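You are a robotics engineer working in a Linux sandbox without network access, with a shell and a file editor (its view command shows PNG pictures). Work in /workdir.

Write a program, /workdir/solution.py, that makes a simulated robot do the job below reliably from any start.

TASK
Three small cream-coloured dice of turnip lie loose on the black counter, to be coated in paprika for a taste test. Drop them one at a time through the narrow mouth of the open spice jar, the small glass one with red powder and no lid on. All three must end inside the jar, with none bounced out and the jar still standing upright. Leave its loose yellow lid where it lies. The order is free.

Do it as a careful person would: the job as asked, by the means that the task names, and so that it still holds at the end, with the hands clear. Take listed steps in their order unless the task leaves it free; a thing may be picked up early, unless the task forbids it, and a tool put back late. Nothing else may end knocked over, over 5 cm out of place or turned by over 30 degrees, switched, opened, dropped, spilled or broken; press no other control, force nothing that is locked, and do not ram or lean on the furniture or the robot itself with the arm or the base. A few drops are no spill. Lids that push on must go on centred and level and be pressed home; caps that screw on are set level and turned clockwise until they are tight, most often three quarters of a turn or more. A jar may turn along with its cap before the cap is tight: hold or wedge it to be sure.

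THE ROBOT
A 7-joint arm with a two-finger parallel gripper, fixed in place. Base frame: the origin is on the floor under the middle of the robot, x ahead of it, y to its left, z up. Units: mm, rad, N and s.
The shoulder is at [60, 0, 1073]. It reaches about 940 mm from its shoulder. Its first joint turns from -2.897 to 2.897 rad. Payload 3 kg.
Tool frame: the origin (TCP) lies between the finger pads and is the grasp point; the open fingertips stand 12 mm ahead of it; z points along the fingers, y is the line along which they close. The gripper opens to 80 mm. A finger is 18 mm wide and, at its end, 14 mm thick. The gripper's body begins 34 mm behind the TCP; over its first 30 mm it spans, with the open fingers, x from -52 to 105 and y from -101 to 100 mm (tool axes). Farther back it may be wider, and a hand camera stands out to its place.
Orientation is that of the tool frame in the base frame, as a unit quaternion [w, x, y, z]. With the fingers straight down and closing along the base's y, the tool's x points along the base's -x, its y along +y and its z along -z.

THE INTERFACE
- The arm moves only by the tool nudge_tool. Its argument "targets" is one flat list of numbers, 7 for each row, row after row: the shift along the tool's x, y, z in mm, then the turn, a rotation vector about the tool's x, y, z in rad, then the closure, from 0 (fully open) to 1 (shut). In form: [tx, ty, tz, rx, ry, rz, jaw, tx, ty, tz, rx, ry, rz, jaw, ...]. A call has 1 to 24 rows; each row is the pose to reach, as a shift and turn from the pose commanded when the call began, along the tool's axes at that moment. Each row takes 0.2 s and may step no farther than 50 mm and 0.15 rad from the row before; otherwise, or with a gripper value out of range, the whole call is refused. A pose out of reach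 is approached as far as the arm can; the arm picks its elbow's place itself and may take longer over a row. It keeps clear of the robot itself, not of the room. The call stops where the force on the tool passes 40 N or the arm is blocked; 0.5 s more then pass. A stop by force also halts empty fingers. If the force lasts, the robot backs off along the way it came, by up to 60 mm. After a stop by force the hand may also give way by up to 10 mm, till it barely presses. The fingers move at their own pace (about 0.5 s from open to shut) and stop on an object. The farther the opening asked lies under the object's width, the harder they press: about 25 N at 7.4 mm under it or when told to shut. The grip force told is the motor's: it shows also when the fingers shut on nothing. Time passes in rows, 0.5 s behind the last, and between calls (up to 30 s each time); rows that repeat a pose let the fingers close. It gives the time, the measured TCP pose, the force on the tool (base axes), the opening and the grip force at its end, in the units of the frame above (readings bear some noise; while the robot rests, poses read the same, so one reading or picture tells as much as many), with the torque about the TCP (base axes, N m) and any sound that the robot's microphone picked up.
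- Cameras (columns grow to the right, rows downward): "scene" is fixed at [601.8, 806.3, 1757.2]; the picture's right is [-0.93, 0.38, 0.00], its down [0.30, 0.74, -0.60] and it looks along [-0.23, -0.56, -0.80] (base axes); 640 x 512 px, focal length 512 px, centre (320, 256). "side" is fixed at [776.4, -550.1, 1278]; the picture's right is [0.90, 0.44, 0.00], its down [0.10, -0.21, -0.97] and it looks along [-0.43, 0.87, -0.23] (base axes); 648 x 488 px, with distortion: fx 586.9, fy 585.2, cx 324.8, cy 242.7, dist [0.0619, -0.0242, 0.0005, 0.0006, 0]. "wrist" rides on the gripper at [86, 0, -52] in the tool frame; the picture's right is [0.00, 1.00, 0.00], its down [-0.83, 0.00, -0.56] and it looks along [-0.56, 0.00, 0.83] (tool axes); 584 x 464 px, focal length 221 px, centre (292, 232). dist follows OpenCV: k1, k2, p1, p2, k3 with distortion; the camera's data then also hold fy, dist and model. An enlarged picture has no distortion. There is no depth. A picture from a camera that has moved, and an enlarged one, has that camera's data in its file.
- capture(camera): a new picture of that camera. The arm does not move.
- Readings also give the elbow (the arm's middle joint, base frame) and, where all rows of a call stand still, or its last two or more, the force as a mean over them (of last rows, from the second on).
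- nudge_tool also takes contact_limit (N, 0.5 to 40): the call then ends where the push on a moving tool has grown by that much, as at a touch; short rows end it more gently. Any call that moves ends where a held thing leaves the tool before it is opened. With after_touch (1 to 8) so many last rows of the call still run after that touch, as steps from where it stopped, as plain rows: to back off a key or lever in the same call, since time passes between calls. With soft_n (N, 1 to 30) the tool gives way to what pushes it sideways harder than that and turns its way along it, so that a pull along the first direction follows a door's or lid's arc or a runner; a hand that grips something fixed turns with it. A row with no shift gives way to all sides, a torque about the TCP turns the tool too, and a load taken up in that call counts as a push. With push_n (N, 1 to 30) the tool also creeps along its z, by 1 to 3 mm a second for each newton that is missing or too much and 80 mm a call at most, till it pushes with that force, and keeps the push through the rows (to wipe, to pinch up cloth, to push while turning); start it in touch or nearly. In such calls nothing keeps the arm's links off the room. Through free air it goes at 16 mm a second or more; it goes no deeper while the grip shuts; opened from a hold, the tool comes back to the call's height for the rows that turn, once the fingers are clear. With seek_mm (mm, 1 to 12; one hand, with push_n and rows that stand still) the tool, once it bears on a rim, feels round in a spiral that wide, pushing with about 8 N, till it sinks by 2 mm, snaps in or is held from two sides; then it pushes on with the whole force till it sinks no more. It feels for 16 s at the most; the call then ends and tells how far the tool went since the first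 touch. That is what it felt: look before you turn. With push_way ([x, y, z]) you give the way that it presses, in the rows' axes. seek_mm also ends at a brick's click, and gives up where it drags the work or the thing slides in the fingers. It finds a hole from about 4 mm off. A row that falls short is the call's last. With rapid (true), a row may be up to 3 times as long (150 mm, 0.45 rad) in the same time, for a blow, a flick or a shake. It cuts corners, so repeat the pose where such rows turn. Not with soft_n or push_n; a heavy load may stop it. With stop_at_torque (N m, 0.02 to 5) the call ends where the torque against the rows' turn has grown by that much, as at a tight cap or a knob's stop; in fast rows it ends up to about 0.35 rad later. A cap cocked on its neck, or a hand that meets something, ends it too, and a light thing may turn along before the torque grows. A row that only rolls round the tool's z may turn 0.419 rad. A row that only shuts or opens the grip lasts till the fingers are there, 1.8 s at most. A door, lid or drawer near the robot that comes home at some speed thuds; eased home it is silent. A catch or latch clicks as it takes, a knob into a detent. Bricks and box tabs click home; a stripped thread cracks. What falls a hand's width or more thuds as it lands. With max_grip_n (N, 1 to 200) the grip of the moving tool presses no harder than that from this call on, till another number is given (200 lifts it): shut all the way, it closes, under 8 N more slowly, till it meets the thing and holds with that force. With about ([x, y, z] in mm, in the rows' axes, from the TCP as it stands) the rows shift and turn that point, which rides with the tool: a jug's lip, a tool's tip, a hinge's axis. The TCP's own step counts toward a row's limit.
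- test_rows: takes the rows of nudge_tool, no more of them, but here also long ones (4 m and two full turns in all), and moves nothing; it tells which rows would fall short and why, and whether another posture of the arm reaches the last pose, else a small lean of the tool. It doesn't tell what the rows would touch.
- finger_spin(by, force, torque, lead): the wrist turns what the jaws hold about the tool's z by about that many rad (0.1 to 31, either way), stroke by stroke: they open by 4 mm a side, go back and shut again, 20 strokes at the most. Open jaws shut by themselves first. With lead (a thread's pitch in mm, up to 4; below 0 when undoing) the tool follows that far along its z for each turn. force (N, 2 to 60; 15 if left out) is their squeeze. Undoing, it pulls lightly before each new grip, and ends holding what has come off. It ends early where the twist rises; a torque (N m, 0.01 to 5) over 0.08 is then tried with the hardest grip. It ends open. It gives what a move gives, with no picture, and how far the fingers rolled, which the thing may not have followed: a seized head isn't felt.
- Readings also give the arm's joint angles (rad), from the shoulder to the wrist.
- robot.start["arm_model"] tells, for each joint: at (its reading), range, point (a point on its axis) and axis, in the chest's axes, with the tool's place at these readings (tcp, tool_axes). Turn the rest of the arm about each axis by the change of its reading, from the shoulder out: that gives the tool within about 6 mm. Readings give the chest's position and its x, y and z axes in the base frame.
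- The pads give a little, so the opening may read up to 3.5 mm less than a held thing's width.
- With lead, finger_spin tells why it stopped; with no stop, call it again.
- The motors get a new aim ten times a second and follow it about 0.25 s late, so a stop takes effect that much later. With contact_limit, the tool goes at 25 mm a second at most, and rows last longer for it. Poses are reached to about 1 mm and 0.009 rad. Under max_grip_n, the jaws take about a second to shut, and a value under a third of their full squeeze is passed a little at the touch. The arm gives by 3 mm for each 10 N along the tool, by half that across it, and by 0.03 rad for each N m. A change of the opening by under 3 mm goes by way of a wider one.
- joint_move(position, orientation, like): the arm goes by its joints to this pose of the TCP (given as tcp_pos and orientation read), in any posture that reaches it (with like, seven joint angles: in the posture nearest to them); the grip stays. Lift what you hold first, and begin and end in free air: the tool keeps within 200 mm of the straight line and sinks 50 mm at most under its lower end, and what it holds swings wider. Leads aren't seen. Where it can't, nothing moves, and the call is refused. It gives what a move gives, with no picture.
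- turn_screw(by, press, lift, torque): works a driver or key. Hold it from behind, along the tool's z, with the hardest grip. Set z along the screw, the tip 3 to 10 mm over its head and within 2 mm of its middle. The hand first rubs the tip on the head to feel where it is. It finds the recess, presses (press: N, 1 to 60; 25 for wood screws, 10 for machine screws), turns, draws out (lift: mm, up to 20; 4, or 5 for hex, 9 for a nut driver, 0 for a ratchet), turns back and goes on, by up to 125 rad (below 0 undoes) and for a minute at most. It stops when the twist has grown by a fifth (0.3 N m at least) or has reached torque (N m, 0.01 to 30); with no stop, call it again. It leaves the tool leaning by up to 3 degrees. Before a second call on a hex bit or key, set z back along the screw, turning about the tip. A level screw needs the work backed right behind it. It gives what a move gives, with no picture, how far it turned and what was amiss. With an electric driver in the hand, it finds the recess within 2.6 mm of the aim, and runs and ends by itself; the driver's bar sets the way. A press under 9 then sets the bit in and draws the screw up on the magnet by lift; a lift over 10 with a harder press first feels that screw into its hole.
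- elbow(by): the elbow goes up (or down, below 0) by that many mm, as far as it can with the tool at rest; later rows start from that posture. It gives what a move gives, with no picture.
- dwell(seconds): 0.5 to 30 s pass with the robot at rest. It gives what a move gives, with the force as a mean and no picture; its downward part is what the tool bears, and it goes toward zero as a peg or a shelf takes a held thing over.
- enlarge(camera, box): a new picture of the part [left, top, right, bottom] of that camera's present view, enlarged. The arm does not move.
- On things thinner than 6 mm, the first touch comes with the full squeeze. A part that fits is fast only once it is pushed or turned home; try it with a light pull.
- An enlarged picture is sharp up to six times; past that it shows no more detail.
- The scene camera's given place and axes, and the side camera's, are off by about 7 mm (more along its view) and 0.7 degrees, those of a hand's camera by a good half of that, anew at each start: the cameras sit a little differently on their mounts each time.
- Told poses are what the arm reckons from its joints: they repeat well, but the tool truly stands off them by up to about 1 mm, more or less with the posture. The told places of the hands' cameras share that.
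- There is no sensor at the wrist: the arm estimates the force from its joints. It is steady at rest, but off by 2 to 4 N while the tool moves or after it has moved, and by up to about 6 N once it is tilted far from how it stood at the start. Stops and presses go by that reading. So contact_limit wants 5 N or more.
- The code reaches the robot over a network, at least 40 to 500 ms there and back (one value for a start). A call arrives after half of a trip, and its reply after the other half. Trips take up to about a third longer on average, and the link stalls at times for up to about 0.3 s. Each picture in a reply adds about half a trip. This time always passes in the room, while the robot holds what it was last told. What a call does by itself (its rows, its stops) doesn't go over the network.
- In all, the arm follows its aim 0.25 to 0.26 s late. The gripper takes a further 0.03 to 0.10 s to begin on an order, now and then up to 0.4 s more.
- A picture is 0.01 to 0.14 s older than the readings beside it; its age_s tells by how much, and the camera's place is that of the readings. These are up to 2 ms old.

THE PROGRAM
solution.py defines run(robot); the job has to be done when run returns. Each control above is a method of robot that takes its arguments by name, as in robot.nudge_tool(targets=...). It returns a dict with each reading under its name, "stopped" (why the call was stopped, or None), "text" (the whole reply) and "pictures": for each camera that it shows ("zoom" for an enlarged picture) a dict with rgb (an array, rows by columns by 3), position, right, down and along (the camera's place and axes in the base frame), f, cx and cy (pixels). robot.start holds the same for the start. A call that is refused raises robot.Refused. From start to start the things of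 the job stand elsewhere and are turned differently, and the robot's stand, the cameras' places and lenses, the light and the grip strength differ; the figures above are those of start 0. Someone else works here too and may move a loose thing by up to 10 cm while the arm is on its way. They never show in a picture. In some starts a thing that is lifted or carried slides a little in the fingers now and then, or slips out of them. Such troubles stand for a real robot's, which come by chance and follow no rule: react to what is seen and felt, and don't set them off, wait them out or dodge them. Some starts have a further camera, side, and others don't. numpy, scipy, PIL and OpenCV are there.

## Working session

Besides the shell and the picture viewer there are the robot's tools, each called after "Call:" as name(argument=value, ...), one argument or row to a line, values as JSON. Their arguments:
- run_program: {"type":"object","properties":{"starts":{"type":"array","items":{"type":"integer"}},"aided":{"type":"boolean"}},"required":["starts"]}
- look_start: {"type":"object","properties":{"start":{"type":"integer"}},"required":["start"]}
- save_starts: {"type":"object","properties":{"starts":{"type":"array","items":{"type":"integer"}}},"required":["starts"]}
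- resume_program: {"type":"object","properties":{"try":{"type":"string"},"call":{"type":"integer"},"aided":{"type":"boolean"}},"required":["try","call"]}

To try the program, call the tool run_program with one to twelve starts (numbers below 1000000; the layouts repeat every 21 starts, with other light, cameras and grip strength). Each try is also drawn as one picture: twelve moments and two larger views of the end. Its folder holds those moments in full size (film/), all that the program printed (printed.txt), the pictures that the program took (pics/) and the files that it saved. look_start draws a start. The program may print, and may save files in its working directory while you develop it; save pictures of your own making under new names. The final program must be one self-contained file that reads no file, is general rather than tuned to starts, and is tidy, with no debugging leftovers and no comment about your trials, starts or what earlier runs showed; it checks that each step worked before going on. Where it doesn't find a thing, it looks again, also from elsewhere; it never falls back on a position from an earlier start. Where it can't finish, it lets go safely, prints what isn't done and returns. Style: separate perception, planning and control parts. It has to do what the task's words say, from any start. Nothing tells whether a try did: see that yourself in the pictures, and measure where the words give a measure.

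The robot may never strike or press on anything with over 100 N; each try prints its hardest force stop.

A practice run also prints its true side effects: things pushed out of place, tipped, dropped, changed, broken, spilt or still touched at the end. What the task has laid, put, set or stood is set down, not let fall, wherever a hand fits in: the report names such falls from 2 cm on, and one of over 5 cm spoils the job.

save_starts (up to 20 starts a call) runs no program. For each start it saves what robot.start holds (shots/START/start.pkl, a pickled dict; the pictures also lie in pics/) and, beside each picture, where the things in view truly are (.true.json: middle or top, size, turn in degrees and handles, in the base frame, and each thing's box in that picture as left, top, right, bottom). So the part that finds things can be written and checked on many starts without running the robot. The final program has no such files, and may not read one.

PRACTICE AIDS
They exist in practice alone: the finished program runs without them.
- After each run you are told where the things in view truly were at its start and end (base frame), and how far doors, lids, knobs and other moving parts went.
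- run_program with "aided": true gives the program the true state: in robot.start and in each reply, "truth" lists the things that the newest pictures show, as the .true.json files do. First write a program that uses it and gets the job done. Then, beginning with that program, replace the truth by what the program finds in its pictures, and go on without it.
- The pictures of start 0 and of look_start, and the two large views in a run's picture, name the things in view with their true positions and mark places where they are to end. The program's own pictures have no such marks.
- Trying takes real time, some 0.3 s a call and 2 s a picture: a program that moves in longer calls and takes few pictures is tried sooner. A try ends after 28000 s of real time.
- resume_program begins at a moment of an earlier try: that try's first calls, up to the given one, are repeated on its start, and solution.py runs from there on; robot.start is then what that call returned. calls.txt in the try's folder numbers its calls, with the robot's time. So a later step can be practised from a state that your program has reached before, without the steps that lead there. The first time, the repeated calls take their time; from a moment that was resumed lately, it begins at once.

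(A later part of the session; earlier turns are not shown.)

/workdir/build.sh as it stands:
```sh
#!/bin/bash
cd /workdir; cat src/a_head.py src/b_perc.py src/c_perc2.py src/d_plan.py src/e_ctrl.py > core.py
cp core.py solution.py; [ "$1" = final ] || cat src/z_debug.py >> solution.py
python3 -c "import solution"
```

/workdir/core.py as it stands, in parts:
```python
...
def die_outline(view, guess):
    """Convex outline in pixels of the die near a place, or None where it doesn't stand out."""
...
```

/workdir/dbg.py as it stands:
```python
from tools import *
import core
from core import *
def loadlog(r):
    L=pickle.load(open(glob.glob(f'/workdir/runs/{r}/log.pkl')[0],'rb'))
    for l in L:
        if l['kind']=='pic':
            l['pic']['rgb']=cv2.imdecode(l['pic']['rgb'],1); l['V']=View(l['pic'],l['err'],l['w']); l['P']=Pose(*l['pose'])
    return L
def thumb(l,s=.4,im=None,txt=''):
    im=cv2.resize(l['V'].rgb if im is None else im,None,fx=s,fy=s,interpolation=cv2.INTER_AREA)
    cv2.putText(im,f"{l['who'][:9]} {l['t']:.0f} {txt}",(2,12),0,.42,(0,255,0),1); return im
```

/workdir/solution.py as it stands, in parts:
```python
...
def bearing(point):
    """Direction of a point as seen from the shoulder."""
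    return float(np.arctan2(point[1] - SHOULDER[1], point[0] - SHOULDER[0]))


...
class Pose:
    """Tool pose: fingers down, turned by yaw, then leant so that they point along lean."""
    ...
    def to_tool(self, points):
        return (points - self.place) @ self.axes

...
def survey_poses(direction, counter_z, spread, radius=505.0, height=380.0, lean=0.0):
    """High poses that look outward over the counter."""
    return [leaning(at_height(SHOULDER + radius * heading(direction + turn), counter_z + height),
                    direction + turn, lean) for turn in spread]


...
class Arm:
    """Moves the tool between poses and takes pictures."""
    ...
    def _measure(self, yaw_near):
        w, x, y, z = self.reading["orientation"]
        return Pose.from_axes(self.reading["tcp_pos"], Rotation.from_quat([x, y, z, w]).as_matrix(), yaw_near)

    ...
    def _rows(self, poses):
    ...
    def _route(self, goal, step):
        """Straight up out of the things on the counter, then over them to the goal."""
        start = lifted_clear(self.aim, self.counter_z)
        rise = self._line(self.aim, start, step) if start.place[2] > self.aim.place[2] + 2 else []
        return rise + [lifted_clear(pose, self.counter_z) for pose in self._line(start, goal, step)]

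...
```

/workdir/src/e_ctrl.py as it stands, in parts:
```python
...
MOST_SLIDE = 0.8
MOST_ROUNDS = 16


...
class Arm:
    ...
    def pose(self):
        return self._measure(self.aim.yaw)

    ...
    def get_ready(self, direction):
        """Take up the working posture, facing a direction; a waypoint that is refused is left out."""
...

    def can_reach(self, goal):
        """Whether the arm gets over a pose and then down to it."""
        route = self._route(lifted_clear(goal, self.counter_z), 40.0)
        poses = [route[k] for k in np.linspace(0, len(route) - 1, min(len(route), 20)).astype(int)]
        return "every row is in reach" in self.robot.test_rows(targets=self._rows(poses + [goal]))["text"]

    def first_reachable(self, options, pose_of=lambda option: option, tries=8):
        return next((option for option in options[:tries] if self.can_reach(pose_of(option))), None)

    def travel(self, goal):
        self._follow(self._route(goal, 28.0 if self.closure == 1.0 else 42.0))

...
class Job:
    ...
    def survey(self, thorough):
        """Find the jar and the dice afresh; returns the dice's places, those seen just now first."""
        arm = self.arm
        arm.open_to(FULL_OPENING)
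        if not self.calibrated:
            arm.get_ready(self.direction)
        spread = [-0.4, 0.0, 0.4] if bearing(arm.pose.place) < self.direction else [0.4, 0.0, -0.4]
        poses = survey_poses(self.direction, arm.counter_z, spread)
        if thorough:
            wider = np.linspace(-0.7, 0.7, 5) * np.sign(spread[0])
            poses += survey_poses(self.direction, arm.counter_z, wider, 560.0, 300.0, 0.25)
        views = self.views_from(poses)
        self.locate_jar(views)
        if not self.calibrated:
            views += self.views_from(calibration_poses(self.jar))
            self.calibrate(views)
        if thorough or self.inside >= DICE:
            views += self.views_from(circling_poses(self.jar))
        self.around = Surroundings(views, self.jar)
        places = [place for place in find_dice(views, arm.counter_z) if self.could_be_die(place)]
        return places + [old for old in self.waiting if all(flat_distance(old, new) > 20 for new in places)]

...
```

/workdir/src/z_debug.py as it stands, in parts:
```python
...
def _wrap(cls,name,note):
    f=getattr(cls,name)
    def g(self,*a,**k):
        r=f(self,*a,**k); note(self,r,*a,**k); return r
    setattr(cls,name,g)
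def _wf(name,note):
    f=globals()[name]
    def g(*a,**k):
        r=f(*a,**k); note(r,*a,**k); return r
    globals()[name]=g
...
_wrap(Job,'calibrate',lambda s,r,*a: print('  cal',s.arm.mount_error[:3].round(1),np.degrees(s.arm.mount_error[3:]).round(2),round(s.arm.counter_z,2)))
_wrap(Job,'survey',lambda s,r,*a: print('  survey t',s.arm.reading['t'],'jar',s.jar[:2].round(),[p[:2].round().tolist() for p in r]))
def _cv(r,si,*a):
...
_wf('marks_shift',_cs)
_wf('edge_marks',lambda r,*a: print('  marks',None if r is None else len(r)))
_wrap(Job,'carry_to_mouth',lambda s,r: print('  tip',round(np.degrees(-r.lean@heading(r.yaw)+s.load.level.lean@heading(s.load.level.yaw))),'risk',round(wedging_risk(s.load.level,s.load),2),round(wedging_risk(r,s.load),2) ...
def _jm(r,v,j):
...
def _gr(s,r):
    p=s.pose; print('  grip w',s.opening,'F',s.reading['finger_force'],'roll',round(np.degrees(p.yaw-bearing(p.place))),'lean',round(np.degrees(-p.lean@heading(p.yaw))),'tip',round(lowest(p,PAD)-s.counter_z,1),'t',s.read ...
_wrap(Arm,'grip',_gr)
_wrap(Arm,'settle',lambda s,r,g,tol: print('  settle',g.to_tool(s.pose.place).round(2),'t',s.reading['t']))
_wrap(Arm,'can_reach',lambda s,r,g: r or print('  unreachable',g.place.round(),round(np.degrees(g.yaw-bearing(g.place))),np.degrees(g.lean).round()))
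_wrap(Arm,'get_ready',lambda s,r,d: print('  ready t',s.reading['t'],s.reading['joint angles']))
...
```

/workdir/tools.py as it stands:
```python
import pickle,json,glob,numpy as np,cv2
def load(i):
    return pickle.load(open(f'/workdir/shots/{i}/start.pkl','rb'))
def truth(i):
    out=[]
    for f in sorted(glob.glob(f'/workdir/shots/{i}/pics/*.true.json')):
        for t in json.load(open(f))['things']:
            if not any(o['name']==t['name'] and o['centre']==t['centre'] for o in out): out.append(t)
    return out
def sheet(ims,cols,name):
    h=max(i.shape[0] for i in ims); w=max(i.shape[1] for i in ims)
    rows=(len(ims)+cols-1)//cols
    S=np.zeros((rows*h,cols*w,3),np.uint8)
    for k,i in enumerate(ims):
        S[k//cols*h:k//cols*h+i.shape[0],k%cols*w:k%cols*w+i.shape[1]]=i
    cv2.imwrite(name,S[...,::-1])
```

Call:
run_program(
  starts=[47],
)

```text
start 47: the program ran to its end; ended at 565 s after 359 calls; force stops 0; side effects: none; picture: runs/030_start47/film.png
truly, at the start (base frame, mm): turnip chunk middle [56.0, 755.0, 918.0], turned 173.0 degrees; paprika jar middle [268.0, 632.0, 960.0], turned -19.0 degrees; turnip chunk middle [114.0, 831.0, 917.0], turned -9.0 degrees; turnip chunk middle [356.0, 394.0, 918.0], turned -111.0 degrees
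truly, at the end (base frame, mm): turnip chunk middle [269.0, 631.0, 922.0], turned 114.0 degrees; paprika jar middle [268.0, 631.0, 960.0], turned -18.0 degrees; turnip chunk middle [278.0, 627.0, 939.0], turned -111.0 degrees; turnip chunk middle [262.0, 632.0, 934.0], turned -10.0 degrees; lid middle [481.0, 481.0, 919.0], turned -45.0 degrees; front right knob middle [219.0, 926.0, 930.0], turned to 0.0 degrees (shut 0.0, open 240.0); top utensil unit drawer middle [319.0, 748.0, 789.0], slid to 0.0 (shut 0.0, open 475.0); onion slice middle [506.0, 869.0, 937.0], turned -113.0 degrees; onion slice middle [524.0, 866.0, 937.0], turned -103.0 degrees; onion slice middle [487.0, 908.0, 943.0], turned -174.0 degrees; onion slice middle [504.0, 892.0, 933.0], turned -123.0 degrees; onion slice middle [485.0, 912.0, 933.0], turned -153.0 degrees; onion slice middle [483.0, 934.0, 945.0], turned 156.0 degrees
truly, parts that move: top utensil unit drawer slides from 0 (shut) to 475 (open) mm: 0 at the start, 0 to 0 on the way, 0 at the end; front right knob turns from 0 (shut) to 240 (open) degrees: 0 at the start, 0 to 0 on the way, 0 at the end; back right knob turns from 0 (shut) to 240 (open) degrees: 0 at the start, 0 to 0 on the way, 0 at the end; oven temperature dial turns from 0 (shut) to 260 (open) degrees: 0 at the start, 0 to 0 on the way, 0 at the end; second utensil unit drawer slides from 0 (shut) to 475 (open) mm: 0 at the start, 0 to 0 on the way, 0 at the end; store cupboard door turns from 0 (shut) to 108 (open) degrees: 0 at the start, 0 to 0 on the way, 0 at the end; warming knob turns from 0 (shut) to 240 (open) degrees: 0 at the start, 0 to 0 on the way, 0 at the end
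match 0.69 w 18.9
setback: the die has shifted in the fingers
  survey t 120.3 jar [268. 631.] [[57.0, 754.0], [376.0, 521.0], [114.0, 830.0]]
  carve 4 ([55.8, 755.5], 24.5)
  marks 89
  grip w 17.3 F 4.6 roll 121 lean 0 tip 6.2 t 168.2
  shift [-0.06 -0.1  -0.08] match 0.98 w 17.3
  shift [0.06 0.   0.08] match 0.85 w 17.3
  tip 0 risk 0.0 0.0 depth 4.1
  settle [-0.16 -0.16  0.11] t 180.1
  settle [-0.14 -0.38 -0.58] t 186.5
  shift [-3.07  0.36 -3.95] match 0.75 w 17.3
setback: the die has shifted in the fingers
  survey t 214.1 jar [269. 631.] [[298.0, 482.0], [376.0, 521.0], [114.0, 830.0]]
  carve 4 ([297.9, 482.3], 24.5)
  carve 5 ([297.9, 482.3], 24.5)
  marks 120
  grip w 17.0 F 7.6 roll -59 lean 0 tip 6.1 t 256.3
  shift [-0.25  0.3  -0.32] match 0.98 w 17.0
  shift [ 0.  -0.1  0. ] match 0.88 w 17.0
  tip 0 risk 0.0 0.0 depth 4.2
  settle [ 0.25  0.02 -0.17] t 271.9
  settle [ 0.16 -0.15  0.12] t 273.1
  shift [ 0.  -0.1  0. ] match 0.9 w 17.0
1 of 3 dice are in the jar
  survey t 292.6 jar [268. 632.] [[376.0, 521.0], [114.0, 830.0]]
  carve 4 ([373.9, 520.4], 26.3)
  carve 5 ([373.9, 520.4], 26.3)
  marks 120
  grip w 18.9 F 5.4 roll 49 lean 0 tip 7.9 t 331.1
  shift [-0.13  0.2  -0.16] match 1.0 w 18.9
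  shift [ 0. -0.  0.] match 0.94 w 18.9
  tip -8 risk 0.98 0.21 depth 5.9
  settle [ 0.18 -0.22  0.78] t 348.4
  settle [-0.17  0.01  0.59] t 351.7
  shift [-0.06 -0.   -0.08] match 0.94 w 18.9
2 of 3 dice are in the jar
  survey t 369.7 jar [268. 631.] [[113.0, 830.0]]
  unreachable [ 100.  634. 1045.] 186 [-2. 46.  0.]
  unreachable [ 100.  634. 1045.] 186 [-2. 46.  0.]
  carve 4 ([112.6, 831.9], 24.6)
  carve 5 ([112.3, 831.6], 23.8)
  marks 112
  grip w 15.4 F 4.2 roll 117 lean 49 tip 3.4 t 415.7
  shift [0.12 0.   0.16] match 0.95 w 15.4
  INJECT die laid behind the jar and counted
  laid at 60
  unreachable [  19.  503. 1291.] 0 [0. 0. 0.]
  unreachable [  19.  503. 1291.] 34 [0. 0. 0.]
  unreachable [  19.  503. 1291.] -34 [0. 0. 0.]
  survey t 466.6 jar [268. 631.] [[296.0, 694.0]]
  carve 4 ([297.2, 693.7], 24.4)
  carve 5 ([297.0, 693.9], 24.3)
  marks 120
  grip w 15.1 F 7.1 roll -39 lean 0 tip 6.3 t 511.0
  shift [-0.25 -0.7  -0.3 ] match 0.92 w 15.1
  shift [0.06 0.1  0.08] match 0.99 w 15.1
  tip 0 risk 0.0 0.0 depth 4.2
  settle [ 0.02 -0.29 -0.15] t 524.0
  settle [-0.13 -0.42 -0.2 ] t 525.2
  shift [ 0. -0.  0.] match 1.0 w 15.1
3 of 3 dice are in the jar
  survey t 561.6 jar [268. 631.] []
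done: all three dice are in the jar
```

```bash
cd /workdir && ls runs/030_start47 && grep -n "test_rows" runs/030_start47/calls.txt | awk -F: '{print $0}' | sed -n '/ 4[23][0-9]\./p' | cut -c1-400 | head; sed -n 268,292p runs/030_start47/calls.txt | cut -c1-220
```

```text
calls.txt
film
film.png
log.pkl
pics
printed.txt
solution.py
268 414.1 s nudge_tool
269 415.7 s nudge_tool
270 416.0 s enlarge
271 416.9 s test_rows
272 422.2 s nudge_tool
273 427.5 s nudge_tool
274 429.1 s nudge_tool
275 434.5 s nudge_tool
276 436.1 s nudge_tool
277 438.4 s nudge_tool
278 440.2 s nudge_tool
279 440.5 s test_rows
280 444.1 s nudge_tool
281 444.4 s capture
282 444.9 s test_rows
283 447.2 s nudge_tool
284 447.5 s capture
285 447.9 s test_rows
286 448.2 s test_rows
287 448.5 s test_rows
288 449.1 s test_rows
289 453.2 s nudge_tool
290 453.5 s capture
291 454.0 s test_rows
292 459.4 s nudge_tool
```

```bash
cd /workdir && cp solution.py /tmp/keep.py && ./build.sh final && cat >> solution.py <<'E'

def run(robot):
    robot.start=dict(robot.start)
    r=robot.dwell(seconds=0.5); print(r['text'][:600])
    arm=Arm(robot); arm.reading=r; arm.aim=arm._measure(bearing(r['tcp_pos']))
    goal=Pose(np.array([19.,503.,1291.]),bearing([19.,503.]))
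    route=arm._route(goal,40.)
    print(robot.test_rows(targets=arm._rows(route[:20]+[goal]))['text'][:900])
E
python3 -c "import solution"
```

```text
(no output)
```

Call:
resume_program(
  try="030_start47",
  call=284,
)

```text
start 47: the program ran to its end; ended at 449 s after 2 calls; force stops 0; side effects: none; picture: runs/031_start47/film.png
truly, at the start (base frame, mm): turnip chunk middle [56.0, 755.0, 918.0], turned 173.0 degrees; paprika jar middle [268.0, 632.0, 960.0], turned -19.0 degrees; turnip chunk middle [114.0, 831.0, 917.0], turned -9.0 degrees; turnip chunk middle [356.0, 394.0, 918.0], turned -111.0 degrees
truly, at the end (base frame, mm): turnip chunk middle [269.0, 631.0, 922.0], turned 114.0 degrees; paprika jar middle [268.0, 631.0, 960.0], turned -18.0 degrees; turnip chunk middle [295.0, 694.0, 917.0], turned 180.0 degrees; turnip chunk middle [263.0, 632.0, 934.0], turned -9.0 degrees
truly, parts that move: top utensil unit drawer slides from 0 (shut) to 475 (open) mm: 0 at the start, 0 to 0 on the way, 0 at the end; front right knob turns from 0 (shut) to 240 (open) degrees: 0 at the start, 0 to 0 on the way, 0 at the end; back right knob turns from 0 (shut) to 240 (open) degrees: 0 at the start, 0 to 0 on the way, 0 at the end; oven temperature dial turns from 0 (shut) to 260 (open) degrees: 0 at the start, 0 to 0 on the way, 0 at the end; second utensil unit drawer slides from 0 (shut) to 475 (open) mm: 0 at the start, 0 to 0 on the way, 0 at the end; store cupboard door turns from 0 (shut) to 108 (open) degrees: 0 at the start, 0 to 0 on the way, 0 at the end; warming knob turns from 0 (shut) to 240 (open) degrees: 0 at the start, 0 to 0 on the way, 0 at the end
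t: 448.9
tcp_pos: [219.1, 479.4, 1290.8]
orientation: [-0.002, -0.586, 0.811, 0.002]
ft_force: [0.6, -0.7, 1.5]
mean force: [0.69, -0.72, 1.51]
wrist_torque: [-0.02, -0.06, 0.08]
gripper_width: 79.4
finger_force: 0.0
joint angles: [-0.311, -0.565, 1.126, 1.632, 0.517, 1.754, -0.405]
elbow: [-50.0, 113.0, 1359.0]
chest position: [-0.0, 0.1, 1072.9]
chest axes: [[1.0, 0.0, 0.0], [0.0, 1.0, 0.0], [0.0, 0.0, 1.0]]
would fall short: row 2, 3, 4, 5, 6, 7, 8, 9 (row 2: the arm would meet the robot's body; short by 6.0 mm and 0.017 rad; another posture of the arm reaches the last pose)
```

```bash
cd /workdir && python3 - <<'E'
p='src/e_ctrl.py'; s=open(p).read()
s=s.replace('''    def can_reach(self, goal):''','''    def untwist(self, direction):
        """If the elbow has swung aside, rise and take up the working posture again."""
        if abs(self.reading["joint angles"][2]) > MOST_TWIST:
            high = self.first_reachable(survey_poses(bearing(self.aim.place), self.counter_z, (0.0, -0.4, 0.4)))
            if high is not None:
                self.travel(high)
                self.get_ready(direction)

    def can_reach(self, goal):''')
s=s.replace('''        if not self.calibrated:
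            arm.get_ready(self.direction)
''','''        if self.calibrated:
            arm.untwist(self.direction)
        else:
            arm.get_ready(self.direction)
''')
s=s.replace('''MOST_ROUNDS = 16
''','''MOST_TWIST = 0.6
MOST_ROUNDS = 16
''')
open(p,'w').write(s)
p='src/z_debug.py'; s=open(p).read()
s=s.replace("print('  survey t',s.arm.reading['t'],","print('  survey t',s.arm.reading['t'],'j3',s.arm.reading['joint angles'][2],")
s=s.replace("'t',s.reading['t'])\n_wrap(Arm,'grip'","'j3',s.reading['joint angles'][2],'t',s.reading['t'])\n_wrap(Arm,'grip'")
s=s.replace("_wrap(Arm,'settle',lambda s,r,g,tol: print('  settle',g.to_tool(s.pose.place).round(2),'t',s.reading['t']))\n","")
s=s.replace("_wf('edge_marks',lambda r,*a: print('  marks',None if r is None else len(r)))\n","")
open(p,'w').write(s)
E
./build.sh; tail -22 solution.py | cut -c1-170; python3 -c "print([(n,n%21) for n in range(210,231)])"
```

```text
_wrap(Job,'survey',lambda s,r,*a: print('  survey t',s.arm.reading['t'],'j3',s.arm.reading['joint angles'][2],'jar',s.jar[:2].round(),[p[:2].round().tolist() for p in r])
def _cv(r,si,*a):
    if r is not None: _LOG.append(dict(kind='die',corners=r.corners,faces=r.faces,centre=r.centre,n=len(si)))
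    print('  carve',len(si),None if r is None else (r.centre[:2].round(1).tolist(),round(r.diameter,1)))
_wf('carve_die',_cv)
def _cs(r,v,c,*a): print('  shift',(r[0]@v.tool.axes).round(2),'match',round(r[1],2),'w',v.opening); _LOG.append(dict(kind='shift',contour=c[:,0],r=r))
_wf('marks_shift',_cs)
_wrap(Job,'carry_to_mouth',lambda s,r: print('  tip',round(np.degrees(-r.lean@heading(r.yaw)+s.load.level.lean@heading(s.load.level.yaw))),'risk',round(wedging_risk(s.loa
def _jm(r,v,j):
    _LOG.append(dict(kind='moved',jar=j,r=r))
    if r: print('  jar seems moved')
_wf('jar_seems_moved',_jm)
def _gr(s,r):
    p=s.pose; print('  grip w',s.opening,'F',s.reading['finger_force'],'roll',round(np.degrees(p.yaw-bearing(p.place))),'lean',round(np.degrees(-p.lean@heading(p.yaw))),'
_wrap(Arm,'grip',_gr)
_wrap(Arm,'can_reach',lambda s,r,g: r or print('  unreachable',g.place.round(),round(np.degrees(g.yaw-bearing(g.place))),np.degrees(g.lean).round()))
_wrap(Arm,'get_ready',lambda s,r,d: print('  ready t',s.reading['t'],s.reading['joint angles']))
_wf('stray_red',lambda r,*a: r>0.04 and print('  stray',round(float(r),2)))
_run=run
def run(robot):
    try: _run(robot)
    finally: _pk.dump(_LOG,open('log.pkl','wb'))
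[(210, 0), (211, 1), (212, 2), (213, 3), (214, 4), (215, 5), (216, 6), (217, 7), (218, 8), (219, 9), (220, 10), (221, 11), (222, 12), (223, 13), (224, 14), (225, 15), (226, 16), (227, 17), (228, 18), (229, 19), (230, 20)]
```

Call:
run_program(
  starts=[210,215,218,220,221,223],
)

```text
start 210: the program ran to its end; ended at 372 s after 259 calls; force stops 0; side effects: none; picture: runs/032_start210/film.png
truly, at the start (base frame, mm): turnip chunk middle [643.0, 538.0, 918.0], turned -46.0 degrees; paprika jar middle [555.0, 206.0, 960.0], turned 19.0 degrees; turnip chunk middle [434.0, 578.0, 917.0], turned -77.0 degrees; turnip chunk middle [554.0, 6.0, 918.0], turned -170.0 degrees; lid middle [580.0, 100.0, 919.0], turned -90.0 degrees
truly, at the end (base frame, mm): turnip chunk middle [550.0, 201.0, 934.0], turned -128.0 degrees; paprika jar middle [555.0, 206.0, 960.0], turned 19.0 degrees; turnip chunk middle [548.0, 197.0, 948.0], turned -43.0 degrees; turnip chunk middle [555.0, 202.0, 922.0], turned -133.0 degrees; lid middle [580.0, 100.0, 919.0], turned -90.0 degrees; spoon rest middle [815.0, 85.0, 924.0], turned 3.0 degrees; lamb piece middle [755.0, -49.0, 932.0], turned -120.0 degrees; lamb piece middle [798.0, -21.0, 930.0], turned 180.0 degrees; lamb piece middle [776.0, -74.0, 952.0], turned -88.0 degrees; onion slice middle [872.0, 356.0, 937.0], turned -158.0 degrees; lamb piece middle [819.0, -48.0, 958.0], turned 151.0 degrees; onion slice middle [883.0, 342.0, 937.0], turned -148.0 degrees; top utensil unit drawer middle [655.0, 403.0, 789.0], slid to 0.0 (shut 0.0, open 475.0); lamb piece middle [754.0, -101.0, 933.0], turned -60.0 degrees; onion slice middle [887.0, 374.0, 933.0], turned -168.0 degrees; lamb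 piece middle [799.0, -76.0, 932.0], turned 28.0 degrees
truly, parts that move: top utensil unit drawer slides from 0 (shut) to 475 (open) mm: 0 at the start, 0 to 0 on the way, 0 at the end; front right knob turns from 0 (shut) to 240 (open) degrees: 0 at the start, 0 to 0 on the way, 0 at the end; back right knob turns from 0 (shut) to 240 (open) degrees: 0 at the start, 0 to 0 on the way, 0 at the end; second utensil unit drawer slides from 0 (shut) to 475 (open) mm: 0 at the start, 0 to 0 on the way, 0 at the end; oven temperature dial turns from 0 (shut) to 260 (open) degrees: 0 at the start, 0 to 0 on the way, 0 at the end; warming knob turns from 0 (shut) to 240 (open) degrees: 0 at the start, 0 to 0 on the way, 0 at the end
  ready t 4.2 [0.344, -0.15, 0.019, 1.698, 0.007, 1.604, -0.005]
  cal [-1.9 -1.7 -2.4] [0.11 0.11 0.16] 910.33
  survey t 30.3 j3 0.227 jar [560. 210.] [[556.0, 4.0], [643.0, 536.0], [434.0, 578.0]]
  carve 4 ([556.2, 5.4], 26.4)
  carve 5 ([556.2, 5.4], 26.4)
  grip w 18.9 F 7.1 roll 41 lean 0 tip 8.3 j3 0.091 t 83.2
  shift [0.12 0.5  0.16] match 0.97 w 18.9
  shift [-0.06  0.1  -0.08] match 0.97 w 18.9
  tip -8 risk 1.05 0.16 depth 6.0
  shift [ 0. -0.  0.] match 0.94 w 18.9
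1 of 3 dice are in the jar
  survey t 116.1 j3 0.086 jar [555. 205.] [[643.0, 536.0], [434.0, 578.0]]
  carve 4 ([644.0, 537.3], 24.4)
  grip w 17.2 F 6.4 roll 129 lean 10 tip 3.7 j3 0.618 t 160.4
  shift [ 0.17 -0.2   0.25] match 0.89 w 17.2
  shift [-0.68 -0.5  -0.98] match 0.67 w 17.2
setback: the die has shifted in the fingers
  ready t 193.2 [0.375, -0.148, 0.017, 1.696, 0.0, 1.604, -0.002]
  survey t 200.9 j3 0.244 jar [556. 205.] [[641.0, 326.0], [434.0, 578.0]]
  carve 4 ([642.1, 326.0], 24.6)
  carve 5 ([642.1, 326.0], 24.6)
  grip w 17.2 F 6.4 roll -51 lean 0 tip 3.8 j3 0.044 t 244.4
  shift [-0.17  0.3  -0.25] match 0.92 w 17.2
  shift [ 0.64 -0.3   0.9 ] match 0.97 w 17.2
  tip 0 risk 0.0 0.0 depth 2.4
  shift [ 0. -0.  0.] match 0.94 w 17.2
2 of 3 dice are in the jar
  survey t 272.3 j3 0.08 jar [555. 206.] [[434.0, 578.0]]
  carve 4 ([433.9, 579.5], 24.5)
  grip w 15.3 F 4.6 roll 77 lean 0 tip 3.8 j3 0.293 t 317.3
  shift [-0.   0.8 -0. ] match 1.0 w 15.3
  shift [-0.06  0.1  -0.08] match 0.83 w 15.3
  tip 0 risk 0.0 0.0 depth 1.2
  shift [0.06 0.   0.08] match 0.85 w 15.3
3 of 3 dice are in the jar
  survey t 369.2 j3 0.134 jar [555. 205.] []
done: all three dice are in the jar

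start 215: the program ran to its end; ended at 257 s after 205 calls; force stops 0; side effects: none; picture: runs/032_start215/film.png
truly, at the start (base frame, mm): turnip chunk middle [57.0, 755.0, 918.0], turned 173.0 degrees; paprika jar middle [268.0, 631.0, 960.0], turned -19.0 degrees; turnip chunk middle [114.0, 831.0, 917.0], turned -9.0 degrees; turnip chunk middle [357.0, 394.0, 918.0], turned -111.0 degrees; lid middle [481.0, 481.0, 919.0], turned -45.0 degrees
truly, at the end (base frame, mm): turnip chunk middle [265.0, 624.0, 934.0], turned -52.0 degrees; paprika jar middle [268.0, 631.0, 960.0], turned -19.0 degrees; turnip chunk middle [279.0, 632.0, 945.0], turned -57.0 degrees; turnip chunk middle [272.0, 631.0, 922.0], turned -50.0 degrees; lid middle [481.0, 481.0, 919.0], turned -45.0 degrees; front right knob middle [219.0, 926.0, 930.0], turned to 0.0 degrees (shut 0.0, open 240.0); top utensil unit drawer middle [319.0, 748.0, 789.0], slid to 0.0 (shut 0.0, open 475.0); onion slice middle [506.0, 869.0, 937.0], turned -113.0 degrees; onion slice middle [488.0, 908.0, 943.0], turned -174.0 degrees; onion slice middle [505.0, 892.0, 933.0], turned -123.0 degrees; onion slice middle [483.0, 933.0, 945.0], turned 156.0 degrees
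truly, parts that move: top utensil unit drawer slides from 0 (shut) to 475 (open) mm: 0 at the start, 0 to 0 on the way, 0 at the end; front right knob turns from 0 (shut) to 240 (open) degrees: 0 at the start, 0 to 0 on the way, 0 at the end; oven temperature dial turns from 0 (shut) to 260 (open) degrees: 0 at the start, 0 to 0 on the way, 0 at the end; back right knob turns from 0 (shut) to 240 (open) degrees: 0 at the start, 0 to 0 on the way, 0 at the end; store cupboard door turns from 0 (shut) to 108 (open) degrees: 0 at the start, 0 to 0 on the way, 0 at the end; second utensil unit drawer slides from 0 (shut) to 475 (open) mm: 0 at the start, 0 to 0 on the way, 0 at the end; warming knob turns from 0 (shut) to 240 (open) degrees: 0 at the start, 0 to 0 on the way, 0 at the end
  ready t 4.3 [1.107, -0.15, 0.084, 1.702, 0.016, 1.597, -0.012]
  cal [ 0.  -0.9 -6.2] [0.3  0.05 0.15] 910.87
  survey t 28.6 j3 0.265 jar [270. 640.] [[359.0, 395.0], [57.0, 755.0], [114.0, 829.0]]
  carve 4 ([358.5, 396.6], 26.5)
  carve 5 ([358.5, 396.6], 26.5)
  grip w 18.7 F 6.7 roll 49 lean 0 tip 8.0 j3 0.546 t 66.4
  shift [-0.   0.4 -0. ] match 0.98 w 18.7
  shift [ 0.06 -0.3   0.08] match 0.78 w 18.7
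  tip -8 risk 1.12 0.28 depth 5.7
  shift [ 0.  -0.2  0. ] match 0.83 w 18.7
1 of 3 dice are in the jar
  ready t 88.8 [1.148, -0.15, 0.045, 1.7, 0.009, 1.599, -0.007]
  survey t 95.1 j3 0.262 jar [268. 631.] [[57.0, 755.0], [114.0, 830.0]]
  carve 4 ([56.6, 755.0], 24.1)
  carve 5 ([56.6, 755.0], 24.1)
  grip w 17.3 F 6.9 roll -59 lean 0 tip 5.9 j3 -0.096 t 141.0
  shift [ 0. -0.  0.] match 1.0 w 17.3
  shift [-0.   0.4 -0. ] match 0.98 w 17.3
  tip 0 risk 0.0 0.0 depth 3.7
  shift [-0.   0.1 -0. ] match 0.95 w 17.3
2 of 3 dice are in the jar
  survey t 170.0 j3 -0.117 jar [268. 631.] [[114.0, 830.0]]
  carve 4 ([112.1, 831.8], 24.5)
  carve 5 ([112.0, 831.4], 23.7)
  grip w 15.1 F 6.7 roll 116 lean 49 tip 4.2 j3 -0.091 t 208.6
  shift [0.22 0.2  0.33] match 0.93 w 15.1
  jar seems moved
  shift [ 0. -0.  0.] match 0.96 w 15.1
  tip 0 risk 0.0 0.0 depth 1.6
  shift [ 0. -0.  0.] match 0.97 w 15.1
  stray 0.05
3 of 3 dice are in the jar
  survey t 254.3 j3 0.393 jar [268. 631.] []
done: all three dice are in the jar

start 218: the program ran to its end; ended at 501 s after 312 calls; force stops 0; side effects: none; picture: runs/032_start218/film.png
truly, at the start (base frame, mm): turnip chunk middle [143.0, 656.0, 918.0], turned -162.0 degrees; paprika jar middle [191.0, 602.0, 960.0], turned -49.0 degrees; turnip chunk middle [91.0, 589.0, 917.0], turned -122.0 degrees; turnip chunk middle [308.0, 397.0, 918.0], turned -55.0 degrees; lid middle [375.0, 516.0, 919.0], turned -45.0 degrees
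truly, at the end (base frame, mm): turnip chunk middle [192.0, 602.0, 947.0], turned -114.0 degrees; paprika jar middle [191.0, 602.0, 960.0], turned -49.0 degrees; turnip chunk middle [192.0, 601.0, 921.0], turned -63.0 degrees; turnip chunk middle [192.0, 606.0, 935.0], turned -106.0 degrees; lid middle [375.0, 516.0, 919.0], turned -45.0 degrees; top utensil unit drawer middle [213.0, 783.0, 789.0], slid to 0.0 (shut 0.0, open 475.0); front right knob middle [113.0, 962.0, 930.0], turned to 0.0 degrees (shut 0.0, open 240.0); onion slice middle [382.0, 943.0, 943.0], turned -174.0 degrees; spoon rest middle [552.0, 672.0, 924.0], turned 48.0 degrees
truly, parts that move: top utensil unit drawer slides from 0 (shut) to 475 (open) mm: 0 at the start, 0 to 0 on the way, 0 at the end; front right knob turns from 0 (shut) to 240 (open) degrees: 0 at the start, 0 to 0 on the way, 0 at the end; second utensil unit drawer slides from 0 (shut) to 475 (open) mm: 0 at the start, 0 to 0 on the way, 0 at the end; back right knob turns from 0 (shut) to 240 (open) degrees: 0 at the start, 0 to 0 on the way, 0 at the end; oven temperature dial turns from 0 (shut) to 260 (open) degrees: 0 at the start, 0 to 0 on the way, 0 at the end
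  ready t 5.3 [1.201, -0.152, 0.0, 1.703, 0.0, 1.597, -0.002]
  cal [-1.1  0.3 -0. ] [ 0.32 -0.1   0.08] 909.99
  survey t 36.9 j3 0.284 jar [190. 610.] [[90.0, 589.0], [308.0, 399.0], [141.0, 656.0]]
  carve 4 ([91.1, 589.8], 24.4)
  carve 5 ([91.1, 589.7], 24.4)
  grip w 18.0 F 6.3 roll -99 lean 0 tip 4.3 j3 -0.017 t 92.8
  shift [-1.06  0.1  -1.45] match 0.95 w 18.0
  shift [ 0.52 -0.1   0.74] match 0.91 w 18.0
setback: the die has shifted in the fingers
  survey t 127.7 j3 0.042 jar [191. 603.] [[308.0, 399.0], [280.0, 481.0], [141.0, 656.0]]
  carve 4 ([306.4, 398.8], 26.2)
  carve 5 ([306.4, 398.8], 26.2)
  grip w 19.2 F 3.5 roll 97 lean 0 tip 8.3 j3 -0.483 t 169.2
  shift [-0.12  1.1  -0.16] match 0.94 w 19.2
  shift [-0.24 -0.4  -0.32] match 0.95 w 18.6
  tip -8 risk 1.11 0.04 depth 6.1
  shift [ 0.23 -0.2   0.33] match 0.75 w 18.6
  grip w 18.6 F 5.7 roll 69 lean 0 tip 102.0 j3 -0.314 t 208.8
setback: a die had lodged in the mouth
  survey t 233.9 j3 -0.124 jar [191. 603.] [[281.0, 481.0], [343.0, 603.0], [140.0, 656.0]]
  carve 4 ([281.0, 481.7], 24.7)
  carve 5 ([281.0, 481.7], 24.7)
  grip w 15.2 F 5.0 roll 9 lean 0 tip 4.0 j3 -0.134 t 281.6
  shift [-0.24  0.8  -0.32] match 0.98 w 15.2
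  shift [-0.   0.1  0. ] match 0.99 w 15.2
  tip 0 risk 0.0 0.0 depth 1.6
  shift [-0.06 -0.   -0.08] match 0.98 w 15.2
1 of 3 dice are in the jar
  survey t 314.7 j3 -0.169 jar [190. 602.] [[343.0, 602.0], [141.0, 656.0]]
  carve 4 ([341.9, 601.9], 26.8)
  carve 5 ([341.8, 601.8], 26.6)
  grip w 18.8 F 5.6 roll 73 lean 0 tip 8.1 j3 -0.063 t 361.3
  shift [0.06 0.8  0.08] match 0.99 w 18.8
  shift [-0.3 -0.3 -0.4] match 0.96 w 18.6
  tip -8 risk 1.21 0.4 depth 5.7
  shift [-0.06  0.1  -0.08] match 0.99 w 18.6
2 of 3 dice are in the jar
  survey t 397.0 j3 -0.23 jar [190. 603.] [[140.0, 656.0]]
  carve 4 ([141.9, 656.6], 23.5)
  carve 5 ([141.9, 656.6], 23.5)
  grip w 19.8 F 6.2 roll 5 lean 10 tip 6.1 j3 0.024 t 445.1
  shift [-0.36  1.1  -0.48] match 0.97 w 19.8
  shift [0.06 0.2  0.08] match 0.97 w 19.8
  tip 0 risk 0.0 0.0 depth 4.0
  shift [ 0. -0.  0.] match 0.97 w 19.8
3 of 3 dice are in the jar
  survey t 497.3 j3 0.347 jar [190. 603.] []
done: all three dice are in the jar

start 220: the program ran to its end; ended at 315 s after 260 calls; force stops 0; side effects: none; picture: runs/032_start220/film.png
truly, at the start (base frame, mm): turnip chunk middle [78.0, 909.0, 918.0], turned -29.0 degrees; paprika jar middle [228.0, 589.0, 960.0], turned -122.0 degrees; turnip chunk middle [31.0, 778.0, 917.0], turned 161.0 degrees; turnip chunk middle [313.0, 757.0, 918.0], turned 67.0 degrees
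truly, at the end (base frame, mm): turnip chunk middle [223.0, 594.0, 946.0], turned -30.0 degrees; paprika jar middle [228.0, 589.0, 960.0], turned -122.0 degrees; turnip chunk middle [230.0, 595.0, 934.0], turned 147.0 degrees; turnip chunk middle [229.0, 591.0, 922.0], turned 115.0 degrees; lid middle [410.0, 552.0, 919.0], turned -45.0 degrees; top utensil unit drawer middle [248.0, 819.0, 789.0], slid to 0.0 (shut 0.0, open 475.0)
truly, parts that move: top utensil unit drawer slides from 0 (shut) to 475 (open) mm: 0 at the start, 0 to 0 on the way, 0 at the end; front right knob turns from 0 (shut) to 240 (open) degrees: 0 at the start, 0 to 0 on the way, 0 at the end; back right knob turns from 0 (shut) to 240 (open) degrees: 0 at the start, 0 to 0 on the way, 0 at the end; second utensil unit drawer slides from 0 (shut) to 475 (open) mm: 0 at the start, 0 to 0 on the way, 0 at the end; oven temperature dial turns from 0 (shut) to 260 (open) degrees: 0 at the start, 0 to 0 on the way, 0 at the end; warming knob turns from 0 (shut) to 240 (open) degrees: 0 at the start, 0 to 0 on the way, 0 at the end
  ready t 4.0 [1.141, -0.148, 0.052, 1.698, 0.01, 1.602, -0.005]
  cal [-1.5 -1.4  8.8] [-0.03 -0.3  -0.02] 910.01
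  survey t 28.6 j3 0.286 jar [225. 590.] [[313.0, 753.0], [34.0, 774.0], [80.0, 904.0]]
  carve 4 ([313.7, 754.0], 26.6)
  carve 5 ([313.4, 753.9], 26.4)
  grip w 18.9 F 5.3 roll 25 lean -10 tip 7.9 j3 0.042 t 65.9
  shift [-0.11 -0.9  -0.17] match 0.97 w 18.9
  shift [ 0.06 -0.    0.08] match 1.0 w 18.9
  tip 8 risk 1.08 0.26 depth 7.7
  shift [-0.05  0.1  -0.08] match 0.99 w 18.9
1 of 3 dice are in the jar
  survey t 93.7 j3 -0.082 jar [229. 588.] [[34.0, 776.0], [79.0, 904.0]]
  carve 4 ([33.4, 777.5], 24.2)
  carve 5 ([33.4, 777.5], 24.2)
  grip w 15.2 F 8.0 roll 101 lean 0 tip 4.0 j3 0.499 t 134.4
  shift [0.05 0.2  0.08] match 0.9 w 15.2
  shift [-0.   0.1  0. ] match 0.72 w 15.2
  tip 0 risk 0.0 0.0 depth 1.6
  shift [1.25 0.09 1.93] match 0.67 w 15.2
setback: the die has shifted in the fingers
  survey t 170.7 j3 0.791 jar [229. 589.] [[320.0, 470.0], [79.0, 904.0]]
  carve 4 ([320.5, 469.3], 24.4)
  carve 5 ([320.5, 469.3], 24.4)
  grip w 15.2 F 7.9 roll 101 lean 0 tip 3.5 j3 0.641 t 202.0
  shift [-0.16  0.8  -0.25] match 0.91 w 15.2
  shift [-0.43  0.1  -0.67] match 0.68 w 15.2
  tip 0 risk 0.0 0.0 depth 0.6
  shift [ 0. -0.  0.] match 0.76 w 15.2
2 of 3 dice are in the jar
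  ready t 223.4 [1.147, -0.152, 0.047, 1.705, 0.01, 1.595, -0.009]
  survey t 229.7 j3 0.288 jar [229. 588.] [[80.0, 904.0]]
  carve 4 ([79.5, 908.0], 24.1)
  carve 5 ([79.4, 908.0], 23.9)
  grip w 18.9 F 5.6 roll 157 lean 44 tip 4.0 j3 0.049 t 266.4
  shift [-0.11  0.8  -0.17] match 1.0 w 18.9
  shift [ 0.21 -0.2   0.34] match 0.94 w 18.1
  tip 0 risk 0.0 0.0 depth 2.0
  shift [-0.05 -0.5  -0.09] match 0.95 w 18.1
3 of 3 dice are in the jar
  survey t 312.9 j3 0.749 jar [229. 589.] []
done: all three dice are in the jar

start 221: the program ran to its end; ended at 428 s after 340 calls; force stops 0; side effects: none; picture: runs/032_start221/film.png
truly, at the start (base frame, mm): turnip chunk middle [15.0, 619.0, 918.0], turned 161.0 degrees; paprika jar middle [132.0, 511.0, 960.0], turned 138.0 degrees; turnip chunk middle [145.0, 709.0, 917.0], turned -120.0 degrees; turnip chunk middle [104.0, 563.0, 918.0], turned -123.0 degrees
truly, at the end (base frame, mm): turnip chunk middle [138.0, 511.0, 922.0], turned 110.0 degrees; paprika jar middle [132.0, 511.0, 960.0], turned 139.0 degrees; turnip chunk middle [124.0, 509.0, 926.0], turned -57.0 degrees; turnip chunk middle [140.0, 514.0, 939.0], turned 40.0 degrees; lid middle [339.0, 481.0, 919.0], turned -45.0 degrees; top utensil unit drawer middle [178.0, 748.0, 789.0], slid to 0.0 (shut 0.0, open 475.0)
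truly, parts that move: top utensil unit drawer slides from 0 (shut) to 475 (open) mm: 0 at the start, 0 to 0 on the way, 0 at the end; front right knob turns from 0 (shut) to 240 (open) degrees: 0 at the start, 0 to 0 on the way, 0 at the end; back right knob turns from 0 (shut) to 240 (open) degrees: 0 at the start, 0 to 0 on the way, 0 at the end; warming knob turns from 0 (shut) to 240 (open) degrees: 0 at the start, 0 to 0 on the way, 0 at the end
  ready t 5.5 [1.075, -0.148, 0.113, 1.695, 0.016, 1.604, -0.014]
  cal [-3.7 -0.5 -0.5] [ 0.27 -0.29 -0.46] 910.91
  survey t 30.6 j3 0.028 jar [130. 520.] [[16.0, 620.0], [146.0, 711.0], [106.0, 565.0]]
  carve 4 ([15.2, 620.7], 24.6)
  carve 5 ([15.2, 620.7], 24.6)
  grip w 17.2 F 5.4 roll 101 lean 0 tip 3.9 j3 0.049 t 68.7
  shift [-0.12 -0.5  -0.17] match 0.74 w 17.2
  shift [-0.  -0.1 -0. ] match 0.85 w 17.2
  tip 0 risk 0.0 0.0 depth 1.7
  shift [-0.  -0.1 -0. ] match 0.9 w 17.2
1 of 3 dice are in the jar
  survey t 97.8 j3 -0.597 jar [132. 510.] [[147.0, 710.0], [107.0, 565.0]]
  carve 4 ([146.3, 710.7], 24.6)
  carve 5 ([146.2, 710.7], 24.5)
  grip w 15.2 F 6.2 roll 9 lean 0 tip 4.5 j3 -0.426 t 139.4
  shift [-0.   -0.8  -0.01] match 0.95 w 15.2
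  shift [ 0. -0.  0.] match 0.93 w 15.2
  tip 0 risk 0.0 0.0 depth 2.1
  shift [ 0. -0.  0.] match 0.96 w 15.2
2 of 3 dice are in the jar
  survey t 163.5 j3 -0.7 jar [132. 510.] [[107.0, 565.0]]
  carve 4 ([105.4, 565.9], 26.0)
  carve 5 ([105.4, 565.9], 26.0)
  grip w 19.9 F 5.8 roll 69 lean 10 tip 8.8 j3 -0.494 t 199.8
  shift [ 0.12 -0.4   0.16] match 0.98 w 19.9
setback: stopped in row 5: the held thing left the tool; the commanded pose is now the measured one
  survey t 212.4 j3 -0.71 jar [132. 510.] [[131.0, 603.0]]
  carve 4 ([130.2, 603.2], 25.0)
  grip w 14.0 F 4.9 roll 53 lean 0 tip 8.8 j3 -0.384 t 249.7
  shift [-0.36 -0.39 -0.49] match 0.94 w 14.0
  shift [0.12 0.1  0.16] match 0.86 w 14.0
  tip 0 risk 0.02 0.02 depth 6.6
  shift [ 1.39 -0.12  2.07] match 0.77 w 14.0
setback: the die has shifted in the fingers
  survey t 279.1 j3 -0.201 jar [133. 511.] [[207.0, 643.0]]
  carve 4 ([207.3, 644.4], 24.8)
  carve 5 ([207.3, 644.4], 24.8)
  grip w 14.4 F 5.5 roll 57 lean 0 tip 8.5 j3 -0.567 t 313.9
  shift [-0.24 -1.1  -0.33] match 0.83 w 14.4
  shift [ 0.17 -0.6   0.24] match 0.68 w 14.0
  tip 0 risk 0.0 0.0 depth 6.8
  shift [-1.45  0.92 -2.15] match 0.67 w 14.4
setback: the die has shifted in the fingers
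  survey t 348.3 j3 -0.826 jar [132. 510.] [[101.0, 659.0]]
  carve 4 ([99.3, 659.1], 24.8)
  grip w 14.0 F 5.0 roll 65 lean 0 tip 8.2 j3 -0.435 t 385.0
  shift [-0.3  -1.   -0.41] match 0.86 w 14.0
  shift [ 0.12 -0.    0.16] match 0.82 w 14.0
  tip 0 risk 0.0 0.0 depth 6.2
  shift [-0.17 -0.2  -0.25] match 0.79 w 14.0
3 of 3 dice are in the jar
  survey t 424.6 j3 -0.562 jar [132. 511.] []
done: all three dice are in the jar

start 223: the program ran to its end; ended at 426 s after 286 calls; force stops 0; side effects: none; picture: runs/032_start223/film.png
truly, at the start (base frame, mm): turnip chunk middle [10.0, 658.0, 918.0], turned -26.0 degrees; paprika jar middle [182.0, 490.0, 960.0], turned 67.0 degrees; turnip chunk middle [151.0, 861.0, 917.0], turned -92.0 degrees; turnip chunk middle [386.0, 321.0, 918.0], turned -19.0 degrees
truly, at the end (base frame, mm): turnip chunk middle [185.0, 496.0, 922.0], turned -94.0 degrees; paprika jar middle [182.0, 490.0, 960.0], turned 67.0 degrees; turnip chunk middle [151.0, 861.0, 917.0], turned -92.0 degrees; turnip chunk middle [172.0, 486.0, 935.0], turned -147.0 degrees; lid middle [410.0, 481.0, 919.0], turned -45.0 degrees
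truly, parts that move: top utensil unit drawer slides from 0 (shut) to 475 (open) mm: 0 at the start, 0 to 0 on the way, 0 at the end; front right knob turns from 0 (shut) to 240 (open) degrees: 0 at the start, 0 to 0 on the way, 0 at the end; back right knob turns from 0 (shut) to 240 (open) degrees: 0 at the start, 0 to 0 on the way, 0 at the end; oven temperature dial turns from 0 (shut) to 260 (open) degrees: 0 at the start, 0 to 0 on the way, 0 at the end; second utensil unit drawer slides from 0 (shut) to 475 (open) mm: 0 at the start, 0 to 0 on the way, 0 at the end; warming knob turns from 0 (shut) to 240 (open) degrees: 0 at the start, 0 to 0 on the way, 0 at the end
  ready t 6.9 [1.208, -0.148, -0.009, 1.698, 0.0, 1.6, 0.0]
  cal [ 3.3  0.8 11.3] [0.46 0.41 0.07] 910.19
  survey t 39.5 j3 -0.56 jar [200. 490.] [[12.0, 656.0], [388.0, 320.0], [154.0, 860.0]]
  carve 4 ([12.2, 656.5], 24.3)
  grip w 17.4 F 6.9 roll 93 lean 0 tip 4.0 j3 -0.607 t 91.1
  shift [-0.11 -0.3  -0.16] match 0.7 w 17.4
  shift [-0.  -0.4  0. ] match 0.89 w 17.4
  tip 0 risk 0.0 0.0 depth 1.9
  shift [-0.06 -0.1  -0.08] match 0.91 w 17.4
1 of 3 dice are in the jar
  ready t 123.1 [1.18, -0.152, 0.019, 1.702, 0.003, 1.599, -0.005]
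  survey t 132.0 j3 0.344 jar [183. 490.] [[387.0, 322.0], [154.0, 862.0]]
  carve 4 ([385.3, 321.5], 26.0)
  carve 5 ([385.3, 321.6], 26.0)
  grip w 18.9 F 5.5 roll -35 lean 0 tip 8.1 j3 -0.031 t 178.0
  shift [ 0.   0.4 -0. ] match 0.9 w 18.9
  shift [ 0. -0.  0.] match 0.96 w 18.9
  tip 8 risk 0.87 0.0 depth 6.3
  shift [ 0.74 -0.1   1.07] match 0.9 w 19.0
setback: the die has shifted in the fingers
  survey t 219.5 j3 0.084 jar [183. 489.] [[125.0, 626.0], [154.0, 862.0]]
  carve 4 ([124.5, 624.7], 26.1)
  carve 5 ([124.5, 624.7], 26.1)
  grip w 18.9 F 6.6 roll -35 lean 0 tip 7.8 j3 0.276 t 267.7
  shift [-0.12 -0.6  -0.16] match 0.96 w 18.9
  shift [ 0. -0.  0.] match 0.98 w 18.9
  tip 8 risk 0.99 0.0 depth 5.8
  shift [ 0. -0.  0.] match 0.98 w 18.9
2 of 3 dice are in the jar
  survey t 298.9 j3 0.45 jar [183. 489.] [[154.0, 862.0]]
setback: a close look shows no die there
  survey t 336.2 j3 0.232 jar [183. 489.] [[154.0, 862.0]]
setback: a close look shows no die there
  survey t 373.8 j3 0.227 jar [183. 489.] []
  survey t 421.0 j3 0.26 jar [183. 489.] []
not done: 2 of 3 dice were dropped in
```

```bash
cd /workdir && cat > t_hob.py <<'E'
from dbg import *
import sys
ims=[]
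for spec in sys.argv[1:]:
    r,t0,t1=spec.split(':'); L=loadlog(r)
    for l in L:
        if l['kind']=='pic' and l['zoom'] and l['who'] in('study_die','pick') and float(t0)<=l['t']<=float(t1):
            V=l['V']; g=l['args'][0]; o=die_outline(V,g); im=V.rgb.copy()
            if o is not None: cv2.polylines(im,[o.round().astype(np.int32)],True,(255,0,255),1)
            ims.append(cv2.resize(thumb(l,.6,im,r[-3:]+(' ok' if o is not None else ' none')),(340,340)))
print(len(ims)); sheet(ims,4,'pics/a.png')
E
python3 t_hob.py 032_start223:299:374
```

```text
8
```

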